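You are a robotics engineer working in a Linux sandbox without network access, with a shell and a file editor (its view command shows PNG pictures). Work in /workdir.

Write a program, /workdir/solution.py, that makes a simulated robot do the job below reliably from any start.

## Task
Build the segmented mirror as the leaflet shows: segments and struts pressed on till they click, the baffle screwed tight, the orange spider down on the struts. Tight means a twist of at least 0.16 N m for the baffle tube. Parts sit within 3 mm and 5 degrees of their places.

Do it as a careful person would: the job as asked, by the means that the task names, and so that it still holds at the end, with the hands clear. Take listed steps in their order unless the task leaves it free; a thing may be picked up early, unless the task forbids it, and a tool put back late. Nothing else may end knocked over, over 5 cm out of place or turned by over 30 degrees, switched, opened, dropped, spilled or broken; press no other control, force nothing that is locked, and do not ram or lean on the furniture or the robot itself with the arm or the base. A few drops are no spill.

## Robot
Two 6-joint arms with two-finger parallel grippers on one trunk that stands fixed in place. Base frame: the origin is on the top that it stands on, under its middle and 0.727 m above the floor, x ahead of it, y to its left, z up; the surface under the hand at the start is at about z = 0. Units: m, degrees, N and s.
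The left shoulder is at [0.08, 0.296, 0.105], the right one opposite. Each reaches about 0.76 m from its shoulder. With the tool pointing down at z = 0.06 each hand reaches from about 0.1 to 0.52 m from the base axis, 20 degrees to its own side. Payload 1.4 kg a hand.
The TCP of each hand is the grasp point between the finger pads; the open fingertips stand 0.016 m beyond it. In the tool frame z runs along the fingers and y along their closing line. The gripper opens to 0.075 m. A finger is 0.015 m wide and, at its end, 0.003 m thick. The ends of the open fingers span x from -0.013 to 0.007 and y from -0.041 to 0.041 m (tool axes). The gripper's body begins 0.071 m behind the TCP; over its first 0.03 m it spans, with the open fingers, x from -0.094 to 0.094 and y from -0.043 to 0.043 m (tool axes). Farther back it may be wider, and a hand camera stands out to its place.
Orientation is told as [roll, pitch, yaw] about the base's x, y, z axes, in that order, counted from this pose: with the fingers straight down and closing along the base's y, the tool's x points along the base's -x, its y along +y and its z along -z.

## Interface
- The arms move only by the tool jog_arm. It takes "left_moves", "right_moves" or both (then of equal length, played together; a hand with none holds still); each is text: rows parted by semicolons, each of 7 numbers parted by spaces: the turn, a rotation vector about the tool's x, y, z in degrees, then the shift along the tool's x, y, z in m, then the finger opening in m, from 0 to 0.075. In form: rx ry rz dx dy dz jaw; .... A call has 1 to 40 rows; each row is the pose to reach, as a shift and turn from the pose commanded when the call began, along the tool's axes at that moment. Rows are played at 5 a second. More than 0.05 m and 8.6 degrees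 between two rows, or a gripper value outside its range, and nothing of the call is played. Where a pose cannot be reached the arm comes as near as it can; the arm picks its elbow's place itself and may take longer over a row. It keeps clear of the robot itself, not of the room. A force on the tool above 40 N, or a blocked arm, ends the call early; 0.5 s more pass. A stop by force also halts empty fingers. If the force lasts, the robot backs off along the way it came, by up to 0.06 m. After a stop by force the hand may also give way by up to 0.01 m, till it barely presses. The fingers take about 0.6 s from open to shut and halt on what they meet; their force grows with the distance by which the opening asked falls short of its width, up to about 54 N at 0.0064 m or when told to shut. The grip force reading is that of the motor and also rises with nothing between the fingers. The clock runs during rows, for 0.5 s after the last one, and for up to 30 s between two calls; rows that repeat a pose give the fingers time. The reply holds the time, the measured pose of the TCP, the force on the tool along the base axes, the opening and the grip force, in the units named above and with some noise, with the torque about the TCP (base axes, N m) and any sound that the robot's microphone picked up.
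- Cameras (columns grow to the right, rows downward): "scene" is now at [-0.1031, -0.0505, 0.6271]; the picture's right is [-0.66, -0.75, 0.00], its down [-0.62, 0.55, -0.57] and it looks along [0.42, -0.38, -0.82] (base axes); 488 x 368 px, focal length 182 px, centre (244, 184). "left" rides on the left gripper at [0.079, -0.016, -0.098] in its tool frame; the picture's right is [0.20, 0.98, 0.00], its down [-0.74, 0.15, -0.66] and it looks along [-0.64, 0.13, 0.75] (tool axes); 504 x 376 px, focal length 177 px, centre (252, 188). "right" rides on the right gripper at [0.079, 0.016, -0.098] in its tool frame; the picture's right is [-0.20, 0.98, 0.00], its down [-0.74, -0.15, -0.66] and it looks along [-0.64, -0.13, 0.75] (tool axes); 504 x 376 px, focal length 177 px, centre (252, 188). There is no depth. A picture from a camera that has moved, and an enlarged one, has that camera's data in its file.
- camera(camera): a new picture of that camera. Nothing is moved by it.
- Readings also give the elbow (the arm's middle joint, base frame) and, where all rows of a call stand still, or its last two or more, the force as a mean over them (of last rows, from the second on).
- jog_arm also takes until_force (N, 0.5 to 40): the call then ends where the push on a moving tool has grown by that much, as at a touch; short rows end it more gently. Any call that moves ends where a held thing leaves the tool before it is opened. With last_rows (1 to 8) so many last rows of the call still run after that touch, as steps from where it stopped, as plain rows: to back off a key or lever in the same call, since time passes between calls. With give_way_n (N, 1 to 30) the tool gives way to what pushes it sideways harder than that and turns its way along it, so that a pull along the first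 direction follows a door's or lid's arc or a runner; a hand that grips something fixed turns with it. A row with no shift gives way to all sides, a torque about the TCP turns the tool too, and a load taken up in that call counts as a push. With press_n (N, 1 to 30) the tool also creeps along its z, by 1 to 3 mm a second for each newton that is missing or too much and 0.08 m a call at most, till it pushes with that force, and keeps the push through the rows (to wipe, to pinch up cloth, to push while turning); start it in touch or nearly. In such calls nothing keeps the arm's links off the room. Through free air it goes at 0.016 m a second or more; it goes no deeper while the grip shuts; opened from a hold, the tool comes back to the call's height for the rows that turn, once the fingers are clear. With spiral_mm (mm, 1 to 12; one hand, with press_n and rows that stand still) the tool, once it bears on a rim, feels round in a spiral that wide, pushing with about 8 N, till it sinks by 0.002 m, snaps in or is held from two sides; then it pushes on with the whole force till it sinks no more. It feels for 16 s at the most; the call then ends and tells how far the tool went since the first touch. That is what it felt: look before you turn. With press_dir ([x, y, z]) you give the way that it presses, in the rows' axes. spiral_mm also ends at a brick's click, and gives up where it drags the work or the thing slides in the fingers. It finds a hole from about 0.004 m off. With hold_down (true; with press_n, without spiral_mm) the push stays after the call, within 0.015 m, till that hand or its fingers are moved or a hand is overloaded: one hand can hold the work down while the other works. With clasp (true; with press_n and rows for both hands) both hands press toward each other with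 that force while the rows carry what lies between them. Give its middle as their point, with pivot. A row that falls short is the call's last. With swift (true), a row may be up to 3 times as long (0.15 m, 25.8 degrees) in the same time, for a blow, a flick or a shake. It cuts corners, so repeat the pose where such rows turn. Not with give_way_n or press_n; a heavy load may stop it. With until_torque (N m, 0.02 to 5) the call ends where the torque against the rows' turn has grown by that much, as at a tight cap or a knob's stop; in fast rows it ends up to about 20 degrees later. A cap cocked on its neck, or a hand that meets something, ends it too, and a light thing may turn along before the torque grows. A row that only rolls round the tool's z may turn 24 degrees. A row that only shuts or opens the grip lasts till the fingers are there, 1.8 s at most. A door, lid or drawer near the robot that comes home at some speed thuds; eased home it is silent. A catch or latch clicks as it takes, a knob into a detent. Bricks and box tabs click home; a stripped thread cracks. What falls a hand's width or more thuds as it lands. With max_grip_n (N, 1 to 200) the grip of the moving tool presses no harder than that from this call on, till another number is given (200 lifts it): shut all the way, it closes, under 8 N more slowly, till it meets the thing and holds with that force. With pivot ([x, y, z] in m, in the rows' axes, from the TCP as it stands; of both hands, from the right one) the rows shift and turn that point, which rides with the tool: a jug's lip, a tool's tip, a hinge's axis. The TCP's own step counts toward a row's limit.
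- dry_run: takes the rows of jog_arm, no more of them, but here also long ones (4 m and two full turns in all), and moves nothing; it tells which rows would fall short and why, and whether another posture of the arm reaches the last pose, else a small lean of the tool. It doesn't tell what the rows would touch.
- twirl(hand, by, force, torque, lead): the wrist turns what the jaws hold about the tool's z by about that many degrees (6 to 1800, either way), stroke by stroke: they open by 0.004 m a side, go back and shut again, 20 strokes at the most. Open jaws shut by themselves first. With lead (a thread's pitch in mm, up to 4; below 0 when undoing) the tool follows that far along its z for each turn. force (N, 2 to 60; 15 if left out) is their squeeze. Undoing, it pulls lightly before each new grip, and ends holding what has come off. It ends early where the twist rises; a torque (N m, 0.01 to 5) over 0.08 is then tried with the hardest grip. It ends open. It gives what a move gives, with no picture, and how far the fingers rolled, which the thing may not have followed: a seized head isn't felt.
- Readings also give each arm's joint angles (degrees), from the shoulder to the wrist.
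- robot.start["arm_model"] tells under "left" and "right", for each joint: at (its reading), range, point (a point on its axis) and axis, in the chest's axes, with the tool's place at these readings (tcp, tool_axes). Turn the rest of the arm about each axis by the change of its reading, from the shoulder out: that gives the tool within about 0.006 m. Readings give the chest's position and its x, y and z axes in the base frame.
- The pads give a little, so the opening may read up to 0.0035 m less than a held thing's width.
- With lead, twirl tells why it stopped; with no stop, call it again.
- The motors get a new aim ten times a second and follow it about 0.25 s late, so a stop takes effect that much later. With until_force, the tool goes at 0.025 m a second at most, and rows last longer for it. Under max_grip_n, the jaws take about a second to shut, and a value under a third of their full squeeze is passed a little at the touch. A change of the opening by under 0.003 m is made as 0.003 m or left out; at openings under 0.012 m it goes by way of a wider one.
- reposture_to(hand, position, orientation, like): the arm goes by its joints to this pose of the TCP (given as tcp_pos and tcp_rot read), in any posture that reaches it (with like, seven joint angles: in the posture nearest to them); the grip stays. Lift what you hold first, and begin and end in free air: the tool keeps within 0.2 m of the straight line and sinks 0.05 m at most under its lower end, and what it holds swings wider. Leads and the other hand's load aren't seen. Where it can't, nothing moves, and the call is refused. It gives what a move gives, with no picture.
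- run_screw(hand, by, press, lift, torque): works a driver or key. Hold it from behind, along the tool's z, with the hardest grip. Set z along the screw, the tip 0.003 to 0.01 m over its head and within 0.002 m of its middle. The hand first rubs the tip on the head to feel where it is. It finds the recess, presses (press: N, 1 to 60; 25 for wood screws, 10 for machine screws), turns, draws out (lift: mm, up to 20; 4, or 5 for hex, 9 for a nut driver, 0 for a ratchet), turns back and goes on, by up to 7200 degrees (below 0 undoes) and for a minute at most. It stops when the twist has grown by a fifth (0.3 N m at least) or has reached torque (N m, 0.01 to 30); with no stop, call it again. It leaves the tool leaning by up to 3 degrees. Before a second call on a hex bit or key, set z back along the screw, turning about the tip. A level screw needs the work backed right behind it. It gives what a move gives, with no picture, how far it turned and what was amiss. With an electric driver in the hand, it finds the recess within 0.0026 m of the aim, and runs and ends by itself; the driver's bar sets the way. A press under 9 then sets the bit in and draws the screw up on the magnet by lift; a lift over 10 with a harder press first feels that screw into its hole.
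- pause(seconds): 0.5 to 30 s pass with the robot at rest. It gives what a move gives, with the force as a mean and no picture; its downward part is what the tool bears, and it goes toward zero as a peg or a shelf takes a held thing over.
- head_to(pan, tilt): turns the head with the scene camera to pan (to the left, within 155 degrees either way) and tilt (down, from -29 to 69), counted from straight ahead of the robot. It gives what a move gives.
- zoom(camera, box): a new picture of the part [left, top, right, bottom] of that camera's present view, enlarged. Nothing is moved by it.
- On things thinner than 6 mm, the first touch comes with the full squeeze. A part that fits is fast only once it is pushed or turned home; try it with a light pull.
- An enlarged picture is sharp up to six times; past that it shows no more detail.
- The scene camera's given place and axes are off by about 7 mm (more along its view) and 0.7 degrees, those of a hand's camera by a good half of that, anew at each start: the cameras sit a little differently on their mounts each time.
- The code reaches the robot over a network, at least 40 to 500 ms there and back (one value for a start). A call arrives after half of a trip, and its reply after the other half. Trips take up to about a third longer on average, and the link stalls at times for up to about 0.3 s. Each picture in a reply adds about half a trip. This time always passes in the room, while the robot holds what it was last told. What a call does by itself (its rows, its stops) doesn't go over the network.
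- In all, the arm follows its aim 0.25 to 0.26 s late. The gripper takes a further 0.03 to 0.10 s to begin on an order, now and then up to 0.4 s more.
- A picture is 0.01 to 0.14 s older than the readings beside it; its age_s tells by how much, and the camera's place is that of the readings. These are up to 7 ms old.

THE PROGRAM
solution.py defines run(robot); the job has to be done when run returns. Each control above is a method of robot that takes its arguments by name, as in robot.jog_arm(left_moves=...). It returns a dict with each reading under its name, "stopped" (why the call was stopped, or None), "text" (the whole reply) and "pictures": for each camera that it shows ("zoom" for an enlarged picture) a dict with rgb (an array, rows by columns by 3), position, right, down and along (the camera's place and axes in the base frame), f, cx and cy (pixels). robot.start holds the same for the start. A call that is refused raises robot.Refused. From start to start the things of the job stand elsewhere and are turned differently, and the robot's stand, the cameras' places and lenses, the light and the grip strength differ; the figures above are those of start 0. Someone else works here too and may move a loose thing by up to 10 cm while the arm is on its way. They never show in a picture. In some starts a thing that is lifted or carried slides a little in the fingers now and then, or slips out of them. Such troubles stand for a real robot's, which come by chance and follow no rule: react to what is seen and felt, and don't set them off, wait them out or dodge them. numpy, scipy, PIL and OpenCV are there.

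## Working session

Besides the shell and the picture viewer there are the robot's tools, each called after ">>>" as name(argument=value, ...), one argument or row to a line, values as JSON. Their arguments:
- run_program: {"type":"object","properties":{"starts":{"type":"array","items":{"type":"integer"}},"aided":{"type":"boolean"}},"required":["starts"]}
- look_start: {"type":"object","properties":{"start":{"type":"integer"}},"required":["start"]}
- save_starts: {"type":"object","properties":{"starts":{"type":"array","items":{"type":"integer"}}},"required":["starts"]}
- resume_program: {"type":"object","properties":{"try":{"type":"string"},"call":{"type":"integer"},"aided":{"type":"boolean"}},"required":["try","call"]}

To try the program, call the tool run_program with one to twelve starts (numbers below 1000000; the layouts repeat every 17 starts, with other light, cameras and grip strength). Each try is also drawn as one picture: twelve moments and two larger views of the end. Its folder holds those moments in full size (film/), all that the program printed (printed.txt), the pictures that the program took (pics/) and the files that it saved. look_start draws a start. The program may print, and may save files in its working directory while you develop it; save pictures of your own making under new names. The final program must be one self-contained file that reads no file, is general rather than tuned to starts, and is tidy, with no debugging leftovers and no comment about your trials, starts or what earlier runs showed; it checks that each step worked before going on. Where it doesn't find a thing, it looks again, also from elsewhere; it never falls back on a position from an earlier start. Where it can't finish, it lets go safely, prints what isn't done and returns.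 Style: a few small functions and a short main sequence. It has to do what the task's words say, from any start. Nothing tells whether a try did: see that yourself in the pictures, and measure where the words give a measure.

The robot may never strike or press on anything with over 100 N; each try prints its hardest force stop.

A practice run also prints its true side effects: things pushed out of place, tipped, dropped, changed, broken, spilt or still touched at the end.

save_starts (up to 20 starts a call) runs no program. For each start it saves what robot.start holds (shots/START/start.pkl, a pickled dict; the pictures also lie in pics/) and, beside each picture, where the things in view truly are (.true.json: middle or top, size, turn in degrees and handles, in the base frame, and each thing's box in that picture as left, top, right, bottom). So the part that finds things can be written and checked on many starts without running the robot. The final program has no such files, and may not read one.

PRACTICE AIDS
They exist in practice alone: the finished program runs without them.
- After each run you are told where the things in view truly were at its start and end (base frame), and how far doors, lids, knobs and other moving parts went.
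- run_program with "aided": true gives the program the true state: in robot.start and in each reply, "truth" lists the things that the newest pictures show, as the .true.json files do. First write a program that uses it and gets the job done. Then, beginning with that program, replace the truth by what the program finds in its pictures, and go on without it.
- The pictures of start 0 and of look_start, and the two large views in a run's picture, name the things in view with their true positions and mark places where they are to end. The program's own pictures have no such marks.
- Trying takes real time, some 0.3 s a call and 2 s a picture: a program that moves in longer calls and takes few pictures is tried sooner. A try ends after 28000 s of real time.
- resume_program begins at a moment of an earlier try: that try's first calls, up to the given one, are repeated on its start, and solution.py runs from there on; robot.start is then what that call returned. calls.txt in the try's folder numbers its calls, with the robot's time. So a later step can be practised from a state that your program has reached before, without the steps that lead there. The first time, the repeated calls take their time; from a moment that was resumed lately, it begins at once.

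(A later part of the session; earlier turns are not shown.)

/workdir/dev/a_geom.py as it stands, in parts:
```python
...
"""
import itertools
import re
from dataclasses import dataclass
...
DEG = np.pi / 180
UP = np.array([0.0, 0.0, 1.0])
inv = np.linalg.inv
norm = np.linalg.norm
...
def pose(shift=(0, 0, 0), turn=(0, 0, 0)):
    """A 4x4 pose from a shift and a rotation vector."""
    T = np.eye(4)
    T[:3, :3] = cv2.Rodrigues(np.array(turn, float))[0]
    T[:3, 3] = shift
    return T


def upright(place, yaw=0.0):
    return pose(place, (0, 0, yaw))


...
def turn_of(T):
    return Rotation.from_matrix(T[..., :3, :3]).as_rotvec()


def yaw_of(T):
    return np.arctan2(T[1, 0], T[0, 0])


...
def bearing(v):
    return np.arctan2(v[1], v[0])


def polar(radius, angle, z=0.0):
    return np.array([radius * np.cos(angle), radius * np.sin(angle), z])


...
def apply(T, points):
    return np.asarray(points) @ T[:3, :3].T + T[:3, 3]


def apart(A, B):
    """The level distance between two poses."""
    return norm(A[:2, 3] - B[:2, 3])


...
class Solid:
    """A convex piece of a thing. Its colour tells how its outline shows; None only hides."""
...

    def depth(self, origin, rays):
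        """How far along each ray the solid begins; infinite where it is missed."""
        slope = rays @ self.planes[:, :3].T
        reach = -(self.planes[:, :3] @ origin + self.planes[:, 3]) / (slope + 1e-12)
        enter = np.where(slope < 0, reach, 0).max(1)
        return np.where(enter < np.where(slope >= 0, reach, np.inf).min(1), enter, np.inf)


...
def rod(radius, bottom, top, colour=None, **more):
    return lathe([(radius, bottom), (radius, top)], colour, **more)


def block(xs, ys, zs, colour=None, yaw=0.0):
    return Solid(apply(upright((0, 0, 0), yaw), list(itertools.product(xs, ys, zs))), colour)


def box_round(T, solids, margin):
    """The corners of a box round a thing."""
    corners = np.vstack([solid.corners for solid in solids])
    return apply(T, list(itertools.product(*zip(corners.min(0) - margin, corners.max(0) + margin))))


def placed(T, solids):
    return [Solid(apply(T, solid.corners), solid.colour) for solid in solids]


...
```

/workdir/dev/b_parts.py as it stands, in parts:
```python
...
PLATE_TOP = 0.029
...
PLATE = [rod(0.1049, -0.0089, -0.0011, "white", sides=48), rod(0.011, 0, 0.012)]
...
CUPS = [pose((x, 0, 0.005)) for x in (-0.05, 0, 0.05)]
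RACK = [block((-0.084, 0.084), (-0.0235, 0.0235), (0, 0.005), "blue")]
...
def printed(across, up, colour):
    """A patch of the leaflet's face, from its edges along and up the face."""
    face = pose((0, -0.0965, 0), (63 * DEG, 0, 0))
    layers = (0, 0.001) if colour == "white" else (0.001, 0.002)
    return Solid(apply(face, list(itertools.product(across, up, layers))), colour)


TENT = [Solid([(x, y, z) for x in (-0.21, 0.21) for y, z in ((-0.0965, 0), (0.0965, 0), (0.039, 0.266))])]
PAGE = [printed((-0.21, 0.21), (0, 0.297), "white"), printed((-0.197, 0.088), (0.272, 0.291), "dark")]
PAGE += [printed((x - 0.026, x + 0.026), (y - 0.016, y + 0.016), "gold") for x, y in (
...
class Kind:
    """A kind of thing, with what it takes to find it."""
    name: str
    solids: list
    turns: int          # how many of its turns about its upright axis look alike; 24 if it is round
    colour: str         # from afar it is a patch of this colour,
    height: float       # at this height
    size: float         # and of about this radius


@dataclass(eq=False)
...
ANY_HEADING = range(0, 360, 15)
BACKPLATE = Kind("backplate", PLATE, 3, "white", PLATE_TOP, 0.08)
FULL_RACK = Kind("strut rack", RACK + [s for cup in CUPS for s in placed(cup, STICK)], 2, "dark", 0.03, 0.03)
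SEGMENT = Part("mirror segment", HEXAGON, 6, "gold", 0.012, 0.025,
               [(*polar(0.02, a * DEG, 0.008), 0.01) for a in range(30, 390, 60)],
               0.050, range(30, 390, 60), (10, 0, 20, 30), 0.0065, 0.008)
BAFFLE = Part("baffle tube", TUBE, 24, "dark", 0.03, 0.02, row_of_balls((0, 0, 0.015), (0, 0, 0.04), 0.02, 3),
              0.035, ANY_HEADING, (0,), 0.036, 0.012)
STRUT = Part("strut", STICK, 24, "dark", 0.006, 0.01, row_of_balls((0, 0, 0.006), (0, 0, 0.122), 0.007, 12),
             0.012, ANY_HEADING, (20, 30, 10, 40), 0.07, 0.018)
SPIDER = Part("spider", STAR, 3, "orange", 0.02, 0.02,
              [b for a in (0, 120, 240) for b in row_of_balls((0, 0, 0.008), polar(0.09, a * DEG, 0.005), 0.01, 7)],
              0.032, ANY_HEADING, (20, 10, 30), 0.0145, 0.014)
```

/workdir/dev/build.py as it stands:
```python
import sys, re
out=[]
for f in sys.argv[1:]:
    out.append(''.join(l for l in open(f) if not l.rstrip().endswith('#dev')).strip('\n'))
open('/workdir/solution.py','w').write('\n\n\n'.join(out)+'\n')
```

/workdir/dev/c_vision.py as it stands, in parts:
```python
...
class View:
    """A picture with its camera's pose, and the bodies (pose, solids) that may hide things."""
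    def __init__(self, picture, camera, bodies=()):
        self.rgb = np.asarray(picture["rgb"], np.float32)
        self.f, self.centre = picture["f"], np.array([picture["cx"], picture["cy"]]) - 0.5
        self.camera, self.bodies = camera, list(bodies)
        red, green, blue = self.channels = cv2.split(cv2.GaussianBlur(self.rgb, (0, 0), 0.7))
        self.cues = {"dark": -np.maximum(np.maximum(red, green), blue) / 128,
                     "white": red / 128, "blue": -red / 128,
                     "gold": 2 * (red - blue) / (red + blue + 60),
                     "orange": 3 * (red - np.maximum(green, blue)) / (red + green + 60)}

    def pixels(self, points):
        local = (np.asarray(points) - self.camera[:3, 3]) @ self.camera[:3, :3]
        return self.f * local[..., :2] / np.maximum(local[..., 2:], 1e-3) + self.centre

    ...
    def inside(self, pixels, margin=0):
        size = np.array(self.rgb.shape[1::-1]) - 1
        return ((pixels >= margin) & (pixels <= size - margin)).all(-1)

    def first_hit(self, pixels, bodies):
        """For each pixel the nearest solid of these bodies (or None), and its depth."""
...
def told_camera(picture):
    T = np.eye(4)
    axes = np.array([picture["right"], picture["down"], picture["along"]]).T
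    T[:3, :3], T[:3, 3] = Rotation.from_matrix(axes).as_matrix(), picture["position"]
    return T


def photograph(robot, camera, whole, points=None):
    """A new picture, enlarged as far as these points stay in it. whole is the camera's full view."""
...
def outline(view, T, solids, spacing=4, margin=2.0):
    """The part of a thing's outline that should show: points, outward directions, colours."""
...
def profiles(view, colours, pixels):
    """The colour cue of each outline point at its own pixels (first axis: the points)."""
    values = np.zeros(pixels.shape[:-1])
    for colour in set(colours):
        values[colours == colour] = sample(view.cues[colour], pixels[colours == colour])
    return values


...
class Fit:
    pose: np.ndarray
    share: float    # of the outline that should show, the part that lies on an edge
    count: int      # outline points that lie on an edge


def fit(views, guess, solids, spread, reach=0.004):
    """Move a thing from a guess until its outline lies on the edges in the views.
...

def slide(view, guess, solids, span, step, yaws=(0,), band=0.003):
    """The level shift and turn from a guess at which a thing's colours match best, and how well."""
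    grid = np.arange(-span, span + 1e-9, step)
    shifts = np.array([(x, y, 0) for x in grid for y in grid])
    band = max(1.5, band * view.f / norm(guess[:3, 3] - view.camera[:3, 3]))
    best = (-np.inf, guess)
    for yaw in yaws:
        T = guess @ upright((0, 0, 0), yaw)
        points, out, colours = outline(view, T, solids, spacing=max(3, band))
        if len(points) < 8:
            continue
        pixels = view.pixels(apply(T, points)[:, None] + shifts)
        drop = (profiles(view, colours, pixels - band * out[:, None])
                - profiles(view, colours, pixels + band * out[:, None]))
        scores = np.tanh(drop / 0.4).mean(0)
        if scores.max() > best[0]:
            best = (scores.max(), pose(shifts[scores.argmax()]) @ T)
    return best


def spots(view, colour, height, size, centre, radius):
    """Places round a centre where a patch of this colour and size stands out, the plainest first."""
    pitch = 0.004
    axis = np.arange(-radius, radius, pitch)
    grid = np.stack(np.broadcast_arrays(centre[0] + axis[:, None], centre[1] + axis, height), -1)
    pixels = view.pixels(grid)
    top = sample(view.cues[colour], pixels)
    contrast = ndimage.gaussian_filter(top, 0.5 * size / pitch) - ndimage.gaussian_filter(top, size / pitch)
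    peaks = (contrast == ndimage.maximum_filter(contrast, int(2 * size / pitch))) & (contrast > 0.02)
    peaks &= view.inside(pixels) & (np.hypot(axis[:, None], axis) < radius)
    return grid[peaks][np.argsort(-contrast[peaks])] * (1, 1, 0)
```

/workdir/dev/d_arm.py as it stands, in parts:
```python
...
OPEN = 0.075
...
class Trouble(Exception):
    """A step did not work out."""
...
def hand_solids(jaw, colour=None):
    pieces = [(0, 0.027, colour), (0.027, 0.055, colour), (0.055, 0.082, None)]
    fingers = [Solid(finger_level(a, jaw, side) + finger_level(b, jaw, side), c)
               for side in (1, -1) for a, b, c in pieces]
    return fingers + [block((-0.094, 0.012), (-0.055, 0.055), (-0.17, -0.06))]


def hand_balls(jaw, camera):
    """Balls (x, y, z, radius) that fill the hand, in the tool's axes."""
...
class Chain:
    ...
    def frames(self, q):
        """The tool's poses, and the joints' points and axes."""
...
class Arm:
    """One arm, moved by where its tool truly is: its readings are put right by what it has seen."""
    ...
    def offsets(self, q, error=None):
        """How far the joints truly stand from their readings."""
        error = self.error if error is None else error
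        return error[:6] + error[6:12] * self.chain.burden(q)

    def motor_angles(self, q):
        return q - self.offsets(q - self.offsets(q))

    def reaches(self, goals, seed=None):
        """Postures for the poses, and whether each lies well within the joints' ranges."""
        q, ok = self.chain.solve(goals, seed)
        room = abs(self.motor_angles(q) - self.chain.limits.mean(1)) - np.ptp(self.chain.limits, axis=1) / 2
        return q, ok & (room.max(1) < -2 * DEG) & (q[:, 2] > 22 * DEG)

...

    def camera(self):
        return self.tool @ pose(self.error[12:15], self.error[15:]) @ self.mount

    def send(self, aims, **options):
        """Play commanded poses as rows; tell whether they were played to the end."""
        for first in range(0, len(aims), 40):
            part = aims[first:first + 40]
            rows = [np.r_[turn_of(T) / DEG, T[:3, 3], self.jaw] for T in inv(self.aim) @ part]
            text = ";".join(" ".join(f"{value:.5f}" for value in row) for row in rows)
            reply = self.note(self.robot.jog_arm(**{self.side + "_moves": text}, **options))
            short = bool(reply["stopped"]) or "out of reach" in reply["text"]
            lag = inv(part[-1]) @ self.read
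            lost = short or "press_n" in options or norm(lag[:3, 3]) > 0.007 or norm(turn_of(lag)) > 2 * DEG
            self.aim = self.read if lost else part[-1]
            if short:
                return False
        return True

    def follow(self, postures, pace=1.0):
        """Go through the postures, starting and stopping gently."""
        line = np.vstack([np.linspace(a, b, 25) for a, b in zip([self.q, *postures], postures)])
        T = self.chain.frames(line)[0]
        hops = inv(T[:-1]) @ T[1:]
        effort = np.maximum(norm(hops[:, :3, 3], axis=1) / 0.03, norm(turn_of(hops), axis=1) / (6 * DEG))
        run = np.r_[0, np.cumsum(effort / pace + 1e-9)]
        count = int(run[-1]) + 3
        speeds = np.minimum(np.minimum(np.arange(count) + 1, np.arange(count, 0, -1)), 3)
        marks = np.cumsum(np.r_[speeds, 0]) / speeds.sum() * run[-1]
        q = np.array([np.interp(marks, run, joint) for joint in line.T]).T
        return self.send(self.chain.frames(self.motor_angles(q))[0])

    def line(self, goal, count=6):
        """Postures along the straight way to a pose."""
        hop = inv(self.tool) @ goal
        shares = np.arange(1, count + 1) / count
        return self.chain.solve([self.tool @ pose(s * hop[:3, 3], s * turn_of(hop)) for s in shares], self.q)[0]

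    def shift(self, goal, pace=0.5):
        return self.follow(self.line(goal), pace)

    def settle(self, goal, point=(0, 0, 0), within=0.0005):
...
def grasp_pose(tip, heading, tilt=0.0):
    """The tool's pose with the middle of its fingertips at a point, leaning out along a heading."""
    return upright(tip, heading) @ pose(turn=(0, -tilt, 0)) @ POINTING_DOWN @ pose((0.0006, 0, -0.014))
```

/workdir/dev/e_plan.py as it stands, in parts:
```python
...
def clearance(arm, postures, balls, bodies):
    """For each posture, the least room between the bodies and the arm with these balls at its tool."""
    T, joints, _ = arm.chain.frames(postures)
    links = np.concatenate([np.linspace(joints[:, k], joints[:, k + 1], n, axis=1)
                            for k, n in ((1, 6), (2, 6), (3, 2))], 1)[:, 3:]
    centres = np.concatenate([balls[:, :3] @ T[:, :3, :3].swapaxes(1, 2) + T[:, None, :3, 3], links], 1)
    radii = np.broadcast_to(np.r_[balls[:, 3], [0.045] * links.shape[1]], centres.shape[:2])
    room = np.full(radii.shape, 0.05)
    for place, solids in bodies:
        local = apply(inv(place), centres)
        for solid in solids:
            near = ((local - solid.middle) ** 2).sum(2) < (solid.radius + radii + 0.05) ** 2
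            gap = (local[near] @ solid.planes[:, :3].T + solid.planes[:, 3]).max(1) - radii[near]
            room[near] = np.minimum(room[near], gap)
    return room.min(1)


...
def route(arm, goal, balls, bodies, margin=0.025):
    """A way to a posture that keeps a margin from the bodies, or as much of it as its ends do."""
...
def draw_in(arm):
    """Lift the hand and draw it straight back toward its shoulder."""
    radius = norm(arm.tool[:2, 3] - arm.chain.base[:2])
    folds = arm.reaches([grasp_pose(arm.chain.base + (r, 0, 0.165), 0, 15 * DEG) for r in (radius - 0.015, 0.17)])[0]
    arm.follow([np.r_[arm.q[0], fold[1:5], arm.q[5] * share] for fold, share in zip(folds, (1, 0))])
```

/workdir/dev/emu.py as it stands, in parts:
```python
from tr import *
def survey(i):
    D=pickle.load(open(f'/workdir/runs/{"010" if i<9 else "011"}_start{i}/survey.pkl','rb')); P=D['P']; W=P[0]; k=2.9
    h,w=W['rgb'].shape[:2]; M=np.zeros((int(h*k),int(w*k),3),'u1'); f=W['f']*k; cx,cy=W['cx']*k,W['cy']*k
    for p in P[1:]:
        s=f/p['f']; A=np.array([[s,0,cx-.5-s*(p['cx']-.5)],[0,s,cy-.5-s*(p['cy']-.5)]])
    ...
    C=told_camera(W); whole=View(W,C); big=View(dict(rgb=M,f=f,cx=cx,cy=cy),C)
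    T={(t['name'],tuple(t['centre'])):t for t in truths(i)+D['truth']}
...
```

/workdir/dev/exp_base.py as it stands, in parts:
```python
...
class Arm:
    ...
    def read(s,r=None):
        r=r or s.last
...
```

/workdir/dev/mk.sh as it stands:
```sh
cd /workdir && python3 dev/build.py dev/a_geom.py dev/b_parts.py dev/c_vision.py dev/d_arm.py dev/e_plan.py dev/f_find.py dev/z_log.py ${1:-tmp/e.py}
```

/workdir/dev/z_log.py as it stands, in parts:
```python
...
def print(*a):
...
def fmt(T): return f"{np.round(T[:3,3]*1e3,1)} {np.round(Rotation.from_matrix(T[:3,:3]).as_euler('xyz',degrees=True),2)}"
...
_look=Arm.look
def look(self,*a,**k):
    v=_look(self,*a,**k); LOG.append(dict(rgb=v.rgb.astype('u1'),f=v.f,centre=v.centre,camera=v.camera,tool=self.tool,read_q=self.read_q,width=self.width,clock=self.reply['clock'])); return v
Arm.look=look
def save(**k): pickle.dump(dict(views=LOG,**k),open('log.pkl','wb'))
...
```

View /workdir/tmp/a.png

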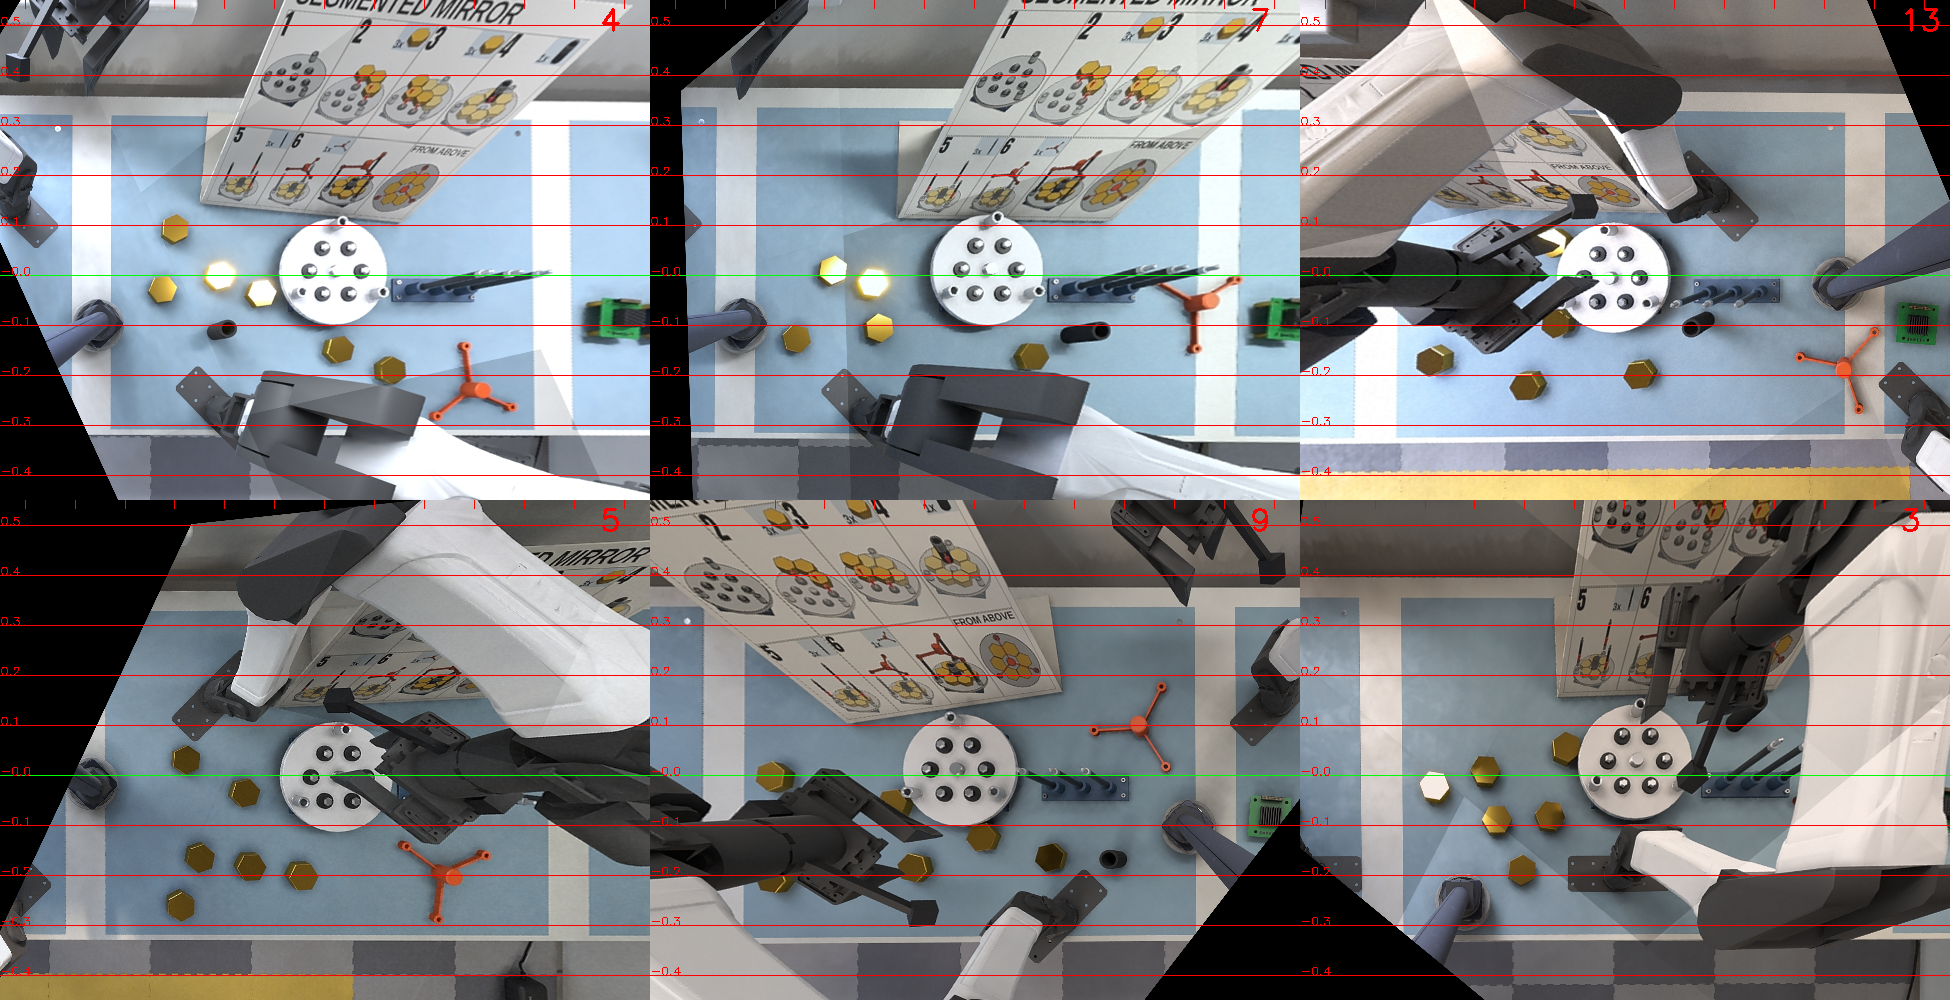

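```bash
cd /workdir && python3 - <<'E'
s=open('dev/c_vision.py').read()
old=s[s.index("def slide("):s.index("def spots(")]
new='''def slide(view, guess, solids, span, step, yaws=(0,), band=0.003):
    """The level shift and turn from a guess at which a thing's colours match best."""
    grid = np.arange(-span, span + 1e-9, step)
    shifts = np.array([(x, y, 0) for x in grid for y in grid])
    band = max(1.5, band * view.f / norm(guess[:3, 3] - view.camera[:3, 3]))
    best = Fit(guess, 0, 0)
    for yaw in yaws:
        T = guess @ upright((0, 0, 0), yaw)
        points, out, colours = outline(view, T, solids, spacing=max(3, band))
        pixels = view.pixels(apply(T, points)[:, None] + shifts)
        drop = (profiles(view, colours, pixels - band * out[:, None])
                - profiles(view, colours, pixels + band * out[:, None]))
        votes = (np.tanh(drop / 0.3) * view.inside(pixels)).sum(0)
        found = Fit(pose(shifts[votes.argmax()]) @ T, votes.max() / max(len(points), 1), votes.max())
        best = max(best, found, key=strength)
    return best


'''
s=s.replace(old,new)
s=s.replace('''    count: int      # outline points that lie on an edge
''','''    count: float    # outline points that lie on an edge


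def strength(found):
    return found.share * max(found.count, 0)
''')
s=s.replace('''                     "orange": 3 * (red - np.maximum(green, blue)) / (red + green + 60)}
''','''                     "orange": 3 * (red - np.maximum(green, blue)) / (red + green + 60)}
        self.cues["card"] = self.cues["gold"]
''')
open('dev/c_vision.py','w').write(s)
s=open('dev/b_parts.py').read()
s=s.replace('''if colour == "white" else''','''if colour == "card" else''').replace('''(0, 0.297), "white")''','''(0, 0.297), "card")''')
s=s.replace('''    size: float         # and of about this radius
''','''    size: float         # and of about this radius
    yaw_step: float     # in degrees, when it is searched for
''')
s=s.replace('PLATE_TOP, 0.08)','PLATE_TOP, 0.08, 5)').replace('"dark", 0.03, 0.03)','"dark", 0.03, 0.04, 6)').replace('0.012, 0.025,','0.012, 0.025, 15,').replace('"dark", 0.03, 0.02, row','"dark", 0.03, 0.02, 360, row').replace('0.006, 0.01, row','0.006, 0.01, 360, row').replace('"orange", 0.02, 0.02,','"orange", 0.02, 0.02, 4,')
s+='''

# The work place: the bench's top and the wall in the backplate's axes, the robot's mast in its own.
BENCH_TOP = [block((-0.33, 0.37), (-1, 1), (-0.1, -PLATE_TOP))]
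WALL = [block((0.42, 0.6), (-1, 1), (-0.1, 1))]
MAST = [rod(0.055, 0, 0.04), Solid([polar(0.03, a) + at for a in range(7) for at in ((0, 0, 0), (-0.12, 0, 0.5))])]
ARM_FOOT = [rod(0.05, 0, 0.09), block((-0.04, 0.04), (-0.105, 0.105), (0, 0.006))]
'''
open('dev/b_parts.py','w').write(s)
s=open('dev/d_arm.py').read()
s=s.replace('''            lag = inv(part[-1]) @ self.read
            lost = short or "press_n" in options or norm(lag[:3, 3]) > 0.007 or norm(turn_of(lag)) > 2 * DEG
            self.aim = self.read if lost else part[-1]
''','''            self.aim = self.read if short or "press_n" in options else part[-1]
''')
s=s.replace('''    def follow(self, postures, pace=1.0):''','''    def follow(self, postures, pace=1.0, **options):''')
s=s.replace('''        return self.send(self.chain.frames(self.motor_angles(q))[0])
''','''        arrived = self.send(self.chain.frames(self.motor_angles(q))[0], **options)
        lag = inv(self.aim) @ self.read
        if norm(lag[:3, 3]) > 0.006 or norm(turn_of(lag)) > 2 * DEG:
            self.aim = self.read
        return arrived
''')
s=s.replace('''    def shift(self, goal, pace=0.5):
        return self.follow(self.line(goal), pace)
''','''    def shift(self, goal, pace=0.5, **options):
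        return self.follow(self.line(goal), pace, **options)
''')
s=s.replace('''    def look(self''','''    def solids(self):
        """The whole arm, roughly, in the base's axes."""
        joints = self.chain.frames(self.q)[1][0, 1:]
        cube = 0.04 * np.array(list(itertools.product((-1, 1), repeat=3)))
        links = [Solid(np.vstack([a + cube, b + cube])) for a, b in zip(joints, joints[1:])]
        return links + placed(self.tool, hand_solids(self.jaw) + [block((0, 0.1), (-0.035, 0.035), (-0.125, -0.085))])

    def look(self''')
open('dev/d_arm.py','w').write(s)
E
cat > dev/f_find.py <<'E'
from e_plan import *  #dev


# ---------------------------------------------------------------- finding things

def pinpoint(view, guess, solids, span=0.02, twist=8 * DEG, depth=0.004):
    """Fit a thing that stands upright, starting from a rough guess."""
    T = slide(view, guess, solids, span, span / 8, np.linspace(-twist, twist, 7 if twist else 1), span / 7).pose
    T = fit([view], T, solids, (0.01, 0.01, depth, 0.005, 0.005, 0.1), span / 4).pose
    return fit([view], T, solids, (0.003, 0.003, depth / 2, 0.005, 0.005, 0.05), 0.002)


def likeness(view, T, solids):
    """How well a thing's colours match at a pose; little, if most of it cannot be seen there."""
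    shown = len(outline(view, T, solids)[0])
    whole = len(outline(view.unhidden(), T, solids)[0])
    return slide(view, T, solids, 0, 1, band=0.002).share * min(1, shown / max(0.6 * whole, 12))


def search(look, kind, centre, radius, wanted=1, allowed=lambda T: True):
    """Up to so many things of a kind round a centre: spotted in a whole picture, proved in a close one."""
    whole, found = look(), []
    places = spots(whole, kind.colour, kind.height, kind.size, centre, radius)
    guesses = [upright(place + UP * PLATE_TOP * (kind is BACKPLATE)) for place in places]
    yaws = np.arange(0, 360 / kind.turns, kind.yaw_step) * DEG
    rough = [slide(whole, T, kind.solids, 0.8 * kind.size, 0.004, yaws, 0.004)
             for T in list(filter(allowed, guesses))[:wanted + 11]]
    for match in sorted(rough, key=lambda m: -m.share)[:wanted + 2]:
        T = match.pose
        if match.share > 0.2 and len(found) < wanted and allowed(T) and all(apart(T, F) > 0.04 for F in found):
            view = look(box_round(T, kind.solids, 0.03))
            best = max((pinpoint(view, T @ upright((0, 0, 0), turn * DEG), kind.solids, 0.02, 8 * DEG * (kind.turns < 24), 0.008)
                        for turn in (0, 60)[:1 + (kind is BACKPLATE)]), key=strength)
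            print("   ", kind.name, round(match.share, 2), fmt(best.pose), round(best.share, 2), best.count, round(likeness(view, best.pose, kind.solids), 2))  #dev
            if best.share + likeness(view, best.pose, kind.solids) > 1.1:
                found.append(best.pose)
    return found


def find_leaflet(views, plate):
    """The backplate's pose with its x axis toward the leaflet, and the leaflet's pose."""
    options = []
    for turn, across, view in itertools.product((0, 120, 240), np.arange(-0.16, 0.17, 0.08), views):
        turned = plate @ upright((0, 0, 0), turn * DEG)
        guess = turned @ upright((0.225, across, -PLATE_TOP), -90 * DEG)
        options.append((slide(view, guess, PAGE, 0.048, 0.008, np.arange(-12, 13, 4) * DEG, 0.008), turned, view))
    match, turned, view = max(options, key=lambda option: strength(option[0]))
    print("    leaflet", fmt(inv(turned) @ match.pose), match.share, match.count, sorted(round(strength(o[0])) for o in options)[-6:])  #dev
    if match.share < 0.25:
        raise Trouble("the leaflet was not found")
    return turned, fit(views, match.pose, PAGE, (0.01, 0.01, 0.001, 0.002, 0.002, 0.05), 0.008).pose


@dataclass(eq=False)
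class Thing:
    kind: Kind
    pose: np.ndarray


class Bench:
    """What stands where, as the working arm has it, and the looking that keeps this up to date."""

    def __init__(self, robot):
        self.robot, self.arms = robot, [Arm(robot, side) for side in ("left", "right")]
        self.scene, self.skew = robot.start["pictures"]["scene"], np.eye(4)
        self.fixed = [(np.eye(4), MAST)] + [(pose(arm.chain.base), ARM_FOOT) for arm in self.arms]
        self.arm = self.plate = self.rack = None
        self.built, self.loose, self.vacated = list(PLATE), [], []

    def bodies(self, without=()):
        """All that may hide something or be run into, but for the working arm."""
        bodies = self.fixed + [(np.eye(4), arm.solids()) for arm in self.arms if arm is not self.arm]
        bodies += [(T, solids) for T, solids in ((self.plate, self.built), (self.rack, RACK)) if T is not None]
        return [body for body in bodies + [(thing.pose, thing.kind.solids) for thing in self.loose]
                if not any(body[0] is T for T in without)]

    def obstacles(self, without=()):
        """The same with the bench's top, which counts as high as a strut until the rack is found."""
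        top = block((-1, 1), (-1, 1), (-0.1, 0.135 if self.rack is None else 0))
        return self.bodies(without) + [(np.eye(4), [top]), (self.plate.copy(), WALL)]

    def from_above(self, points=None):
        picture = photograph(self.robot, "scene", View(self.scene, self.skew @ told_camera(self.scene)), points)
        if points is None:
            self.scene = picture
        own = [(np.eye(4), self.arm.solids())] if self.arm else []
        return View(picture, self.skew @ told_camera(picture), self.bodies() + own)

    def from_hand(self, points=None, without=()):
        return self.arm.look(points, self.bodies(without))

    def go(self, goal, load=()):
        """Bring the tool to a pose by a clear way."""
        posture, ok = self.arm.reaches(goal)
        if not ok[0]:
            raise Trouble("a pose is out of reach")
        balls = np.vstack([hand_balls(self.arm.jaw, self.arm.mount[:3, 3]), *load])
        if not self.arm.follow(route(self.arm, posture[0], balls, self.obstacles())):
            raise Trouble("the arm was stopped on its way")

    def find_backplate(self):
        """Draw both arms in, find the backplate and choose the arm that stands nearest to it."""
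        for arm in self.arms:
            draw_in(arm)
        pan, tilt = self.robot.start["head pan, tilt"]
        for turn in (0, 45, -45, 90, -90):
            if turn:
                self.robot.head_to(pan=float(np.clip(pan + turn, -150, 150)), tilt=55)
            for self.plate in search(self.from_above, BACKPLATE, (0.25, 0), 0.6):
                self.skew = pose(UP * (PLATE_TOP - self.plate[2, 3]))
                self.plate = upright(apply(self.skew, self.plate[:3, 3]), yaw_of(self.plate))
                self.arm = min(self.arms, key=lambda arm: apart(pose(arm.chain.base), self.plate))
                return
        raise Trouble("the backplate was not found")

    def calibrate(self):
        """Learn the arm's errors from views of the backplate, and find the leaflet in the same views."""
        arm, first, views = self.arm, self.plate, []
        heading = bearing(self.plate[:3, 3] - arm.chain.base)
        for back, height, yaw, tilt in ((0.01, 0.16, 0, 15), (0.01, 0.085, 0, 0), (0, 0.08, 75, 0),
                                        (0, 0.08, -75, 0), (0, 0.1, 0, 28), (0.01, 0.165, 0, 15)):
            tip = self.plate[:3, 3] * (1, 1, 0) - polar(back, heading, -height)
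            arm.follow(arm.reaches(grasp_pose(tip, heading + yaw * DEG, tilt * DEG))[0])
            if len(views) == 1:
                arm.find_fingers()
            views.append((arm.look(), arm.read_q))
            if len(views) > 1:
                self.sight_backplate(views[-1][0], first=not arm.sightings)
        for view, read_q in views:
            view.camera = arm.camera(read_q)
            view.bodies = [(arm.tool_at(read_q), hand_solids(OPEN)), (self.plate, PLATE)]
        self.skew = self.plate @ inv(first @ upright((0, 0, 0), 60 * DEG * round((yaw_of(self.plate) - yaw_of(first)) / (60 * DEG)))) @ self.skew
        self.plate, leaflet = find_leaflet([view for view, _ in views[1:]], self.plate)
        self.fixed.append((leaflet, TENT))

    def sight_backplate(self, view, first):
        """Fit the backplate in a view of the hand camera and put the arm's errors right by it."""
        starts = itertools.product((0, 60), (-0.012, 0, 0.012)) if first else [(0, 0)]
        rough = max((slide(view, self.plate @ upright(UP * rise, turn * DEG), PLATE, 0.036 if first else 0.021, 0.003,
                           np.arange(-6, 7, 3) * DEG) for turn, rise in starts), key=strength)
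        seen = max((fit([view], fit([view], rough.pose @ upright((0, 0, 0), turn * DEG), PLATE, [0.01] * 3 + [0.05] * 3, 0.006).pose,
                        PLATE, [0.01] * 3 + [0.05] * 3, 0.002) for turn in (0, 60)[:1 + first]), key=strength)
        print("    plate", fmt(seen.pose), round(rough.share, 2), round(seen.share, 2), seen.count)  #dev
        if seen.share > 0.7:
            self.arm.sightings.append((self.arm.read_q, inv(view.camera) @ seen.pose))
            self.plate = self.arm.calibrate(seen.pose)

    def free_for(self, T, look_from=None):
        """Whether a thing that is not yet known could stand here."""
        local = apply(inv(self.plate), T[:3, 3])
        probe = T[:3, 3] + 0.01 * UP
        taken = any(solid.gap(apply(inv(place), probe)) < 0.012 for place, solids in self.bodies() for solid in solids)
        return -0.32 < local[0] < 0.36 and norm(local[:2]) > 0.11 and not taken

    def look_for(self, kind, wanted, look, centre=None, radius=0.58):
        """Search one view for more things of a kind, and note them."""
        centre = self.plate[:2, 3] if centre is None else centre
        found = search(look, kind, centre, radius, wanted, self.free_for) if wanted > 0 else []
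        for T in found:
            if kind is FULL_RACK:
                self.rack = T
                self.loose += [Thing(STRUT, T @ cup) for cup in CUPS]
            else:
                self.loose.append(Thing(kind, T))
        return len(found)

    def missing(self, kind, count):
        return int(self.rack is None) if kind is FULL_RACK else count - sum(t.kind is kind for t in self.loose)

    def survey(self, needs):
        """Look round with both cameras, from one place after another, until these things are known."""
        heading = bearing(self.plate[:3, 3] - self.arm.chain.base)
        for swing in (None, 45, -45, 90, -90, 0):
            if swing is not None:
                way = heading + swing * DEG
                try:
                    self.go(grasp_pose(self.arm.chain.base + polar(0.18, way, 0.175), way, 20 * DEG))
                except Trouble:
                    continue
            for look in (self.from_above, self.from_hand):
                whole = look()
                for kind, count in needs.items():
                    whole.bodies = self.bodies() + whole.bodies
                    self.look_for(kind, self.missing(kind, count), lambda p=None: whole if p is None else look(p))
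                if all(self.missing(*need) <= 0 for need in needs.items()):
                    return
E
python3 - <<'E'
s=open('/workdir/dev/c_vision.py').read()
s=s.replace('''    def pixels(self, points):''','''    def unhidden(self):
        bare = copy.copy(self)
        bare.bodies = []
        return bare

    def pixels(self, points):''')
s=s.replace('''    peaks &= view.inside(pixels) & (np.hypot(axis[:, None], axis) < radius)
    return grid[peaks][np.argsort(-contrast[peaks])] * (1, 1, 0)
''','''    peaks &= view.inside(pixels) & (np.hypot(axis[:, None], axis) < radius)
    places = grid[peaks][np.argsort(-contrast[peaks])]
    in_front = view.first_hit(view.pixels(places), view.bodies)[1]
    return places[in_front > (places - view.camera[:3, 3]) @ view.camera[:3, 2]] * (1, 1, 0)
''')
open('/workdir/dev/c_vision.py','w').write(s)
s=open('/workdir/dev/a_geom.py').read()
s=s.replace("import itertools\n","import copy\nimport itertools\n")
s=s.replace('''    def depth(self''','''    def gap(self, points):
        """How far points lie outside, at the least."""
        return (points @ self.planes[:, :3].T + self.planes[:, 3]).max(-1)

    def depth(self''')
open('/workdir/dev/a_geom.py','w').write(s)
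s=open('/workdir/dev/e_plan.py').read()
s=s.replace('''            gap = (local[near] @ solid.planes[:, :3].T + solid.planes[:, 3]).max(1) - radii[near]
            room[near] = np.minimum(room[near], gap)''','''            room[near] = np.minimum(room[near], solid.gap(local[near]) - radii[near])''')
open('/workdir/dev/e_plan.py','w').write(s)
s=open('/workdir/dev/d_arm.py').read()
s=s.replace('''    def camera(self):
        return self.tool @ pose(self.error[12:15], self.error[15:]) @ self.mount
''','''    def tool_at(self, read_q):
        return self.chain.frames(read_q + self.offsets(read_q))[0][0]

    def camera(self, read_q=None):
        tool = self.tool if read_q is None else self.tool_at(read_q)
        return tool @ pose(self.error[12:15], self.error[15:]) @ self.mount

    def find_fingers(self):
        """Learn where the hand camera truly sits from the outline of the open fingers."""
        fingers = hand_solids(self.width, "dark")
        view = self.look(apply(self.tool, [(x, y, 0) for x in (-0.025, 0.025) for y in (-0.06, 0.06)]))
        view.camera, view.bodies = self.mount, []
        rough = max((slide(view, pose(UP * z), fingers, 0.012, 0.0015, band=0.001)
                     for z in np.arange(-0.012, 0.013, 0.003)), key=lambda match: match.share)
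        seen = fit([view], rough.pose, fingers, [0.004] * 3 + [1e-5] * 3, 0.002)
        print("    fingers", fmt(seen.pose), rough.share, seen.share)  #dev
        if seen.share > 0.4:
            self.mount = inv(seen.pose) @ self.mount
''')
open('/workdir/dev/d_arm.py','w').write(s)
s=open('/workdir/dev/z_log.py').read()
s=s.replace("clock=self.reply['clock'])); return v","clock=self.reply['clock'],pic=None)); LIVE.append(v); return v")
s=s.replace("LOG=[]\n","LOG=[]; LIVE=[]\n",1)
s+='''
def truth_check(b):
    T=b.robot.camera(camera='scene').get('truth',[]); S=inv(b.skew)
    for t in b.loose:
        c=apply(S,t.pose[:3,3]); d=[(norm(np.array(u['centre'][:2])-c[:2]),u['name']) for u in T]
        print('  known',t.kind.name,fmt(t.pose),[(round(x*1e3),n) for x,n in sorted(d)[:1]])
    for u in T:
        if u['name']=='leaflet': print('  leaflet true',u['centre'],u['yaw'],'found',fmt(S@b.fixed[-1][0]))
'''
open('/workdir/dev/z_log.py','w').write(s)
E
cat > tmp/e.py <<'E'
def run(robot):
    global VERB; VERB=False
    b=Bench(robot)
    try:
        b.find_backplate(); b.calibrate(); print('errors',np.round(b.arm.error[:12]/DEG,2),np.round(b.arm.error[12:]*1e3,1))
        b.survey({FULL_RACK:1,SEGMENT:6,BAFFLE:1,SPIDER:1}); truth_check(b)
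    finally:
        robot_=b.robot; b.robot=None
        for a in b.arms: a.robot=None
        save(error=b.arm and b.arm.error,mount=b.arm and b.arm.mount,plate=b.plate)
E
sh dev/mk.sh; python3 -c "import solution"
cat > tmp/t.py <<'E'
import sys,time; sys.path.insert(0,'dev')
from emu import *
import f_find; from f_find import *; f_find.fmt=fmt
for i in range(17):
    look,T,D=survey(i); print(i,end='')
    P=search(look,BACKPLATE,(0.25,0),0.6)
E
python3 tmp/t.py
```

```text
0    backplate 0.78 [ 408.5 -257.    23.8] [ 0.05  0.07 44.99] 0.84 168 0.88
1    backplate 0.96 [ 341.  -182.3   16.4] [ 3.30e-01 -3.00e-02  4.55e+01] 0.97 249 1.0
2    backplate 0.98 [ 410.3 -257.1   24.9] [-1.300e-01 -3.000e-02  4.476e+01] 0.97 236 0.99
3    backplate 0.84 [ 259.3 -311.2   46.6] [ 0.11 -0.43  0.14] 0.84 221 0.91
4    backplate 0.72 [ 408.3 -260.3    5.9] [ 0.3   0.27 44.93] 0.98 217 0.99
5    backplate 0.8 [320.7 339.2  29.5] [ 0.09 -0.19 15.04] 0.81 226 0.84
6    backplate 0.82 [ 363.8 -222.8   16.9] [ 0.43  0.24 44.88] 0.99 240 0.99
7    backplate 0.88 [ 410.9 -258.6   30.6] [-0.13 -0.27 44.55] 0.93 190 0.99
8    backplate 0.98 [ 343.2 -189.1   27.6] [-0.05  0.13 44.92] 0.96 273 1.0
9    backplate 0.93 [379.  237.9  40.1] [-1.000e-02 -4.200e-01  7.524e+01] 0.97 245 0.98
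10    backplate 0.94 [ 375.4 -217.7   43.8] [-0.1  -0.49 44.3 ] 0.98 246 0.99
11    backplate 0.83 [316.5 340.6  29.7] [ 0.22  0.04 14.79] 0.79 190 0.85
12    backplate 0.75 [ 402.  -262.4   33.2] [-0.19  0.19 44.55] 0.98 196 0.98
13    backplate 0.86 [ 301.  -307.3   32.4] [ -0.3    0.32 104.79] 0.82 194 0.91
14    backplate 0.86 [ 412.5 -240.6   26.9] [ 0.   -0.38 45.67] 0.96 214 0.99
15    backplate 0.94 [ 403.8 -261.6   36.2] [-0.53  0.46 45.34] 0.9 235 0.96
16    backplate 0.78 [ 404.8 -255.9   33.4] [-0.19  0.05 45.58] 0.97 200 0.99
```

```bash
cd /workdir; ls; ls dev tmp; wc -l dev/*.py; cat dev/mk.sh
```

```text
dev
pics
runs
shots
solution.py
start0
tmp
dev:
a_geom.py
b_parts.py
ba.py
build.py
c_vision.py
cal0.py
d_arm.py
dbg.py
e_plan.py
emu.py
exp_base.py
f_find.py
fingerba.py
geo.py
kin.py
mk.sh
tr.py
vis0.py
z_log.py

tmp:
a.png
b.png
ba.pkl
benchframes.pkl
e.py
f.py
g.py
grid.py
init.py
m0.png
m1.png
m2.png
m3.png
m4.png
m5.png
mont.py
reach.py
t.py
t2.py
top.py
  123 dev/a_geom.py
   85 dev/b_parts.py
   73 dev/ba.py
    5 dev/build.py
  202 dev/c_vision.py
   26 dev/cal0.py
  248 dev/d_arm.py
   17 dev/dbg.py
   58 dev/e_plan.py
   10 dev/emu.py
   46 dev/exp_base.py
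  186 dev/f_find.py
   69 dev/fingerba.py
   40 dev/geo.py
   33 dev/kin.py
    8 dev/tr.py
   30 dev/vis0.py
   36 dev/z_log.py
 1295 total
cd /workdir && python3 dev/build.py dev/a_geom.py dev/b_parts.py dev/c_vision.py dev/d_arm.py dev/e_plan.py dev/f_find.py dev/z_log.py ${1:-tmp/e.py}
```

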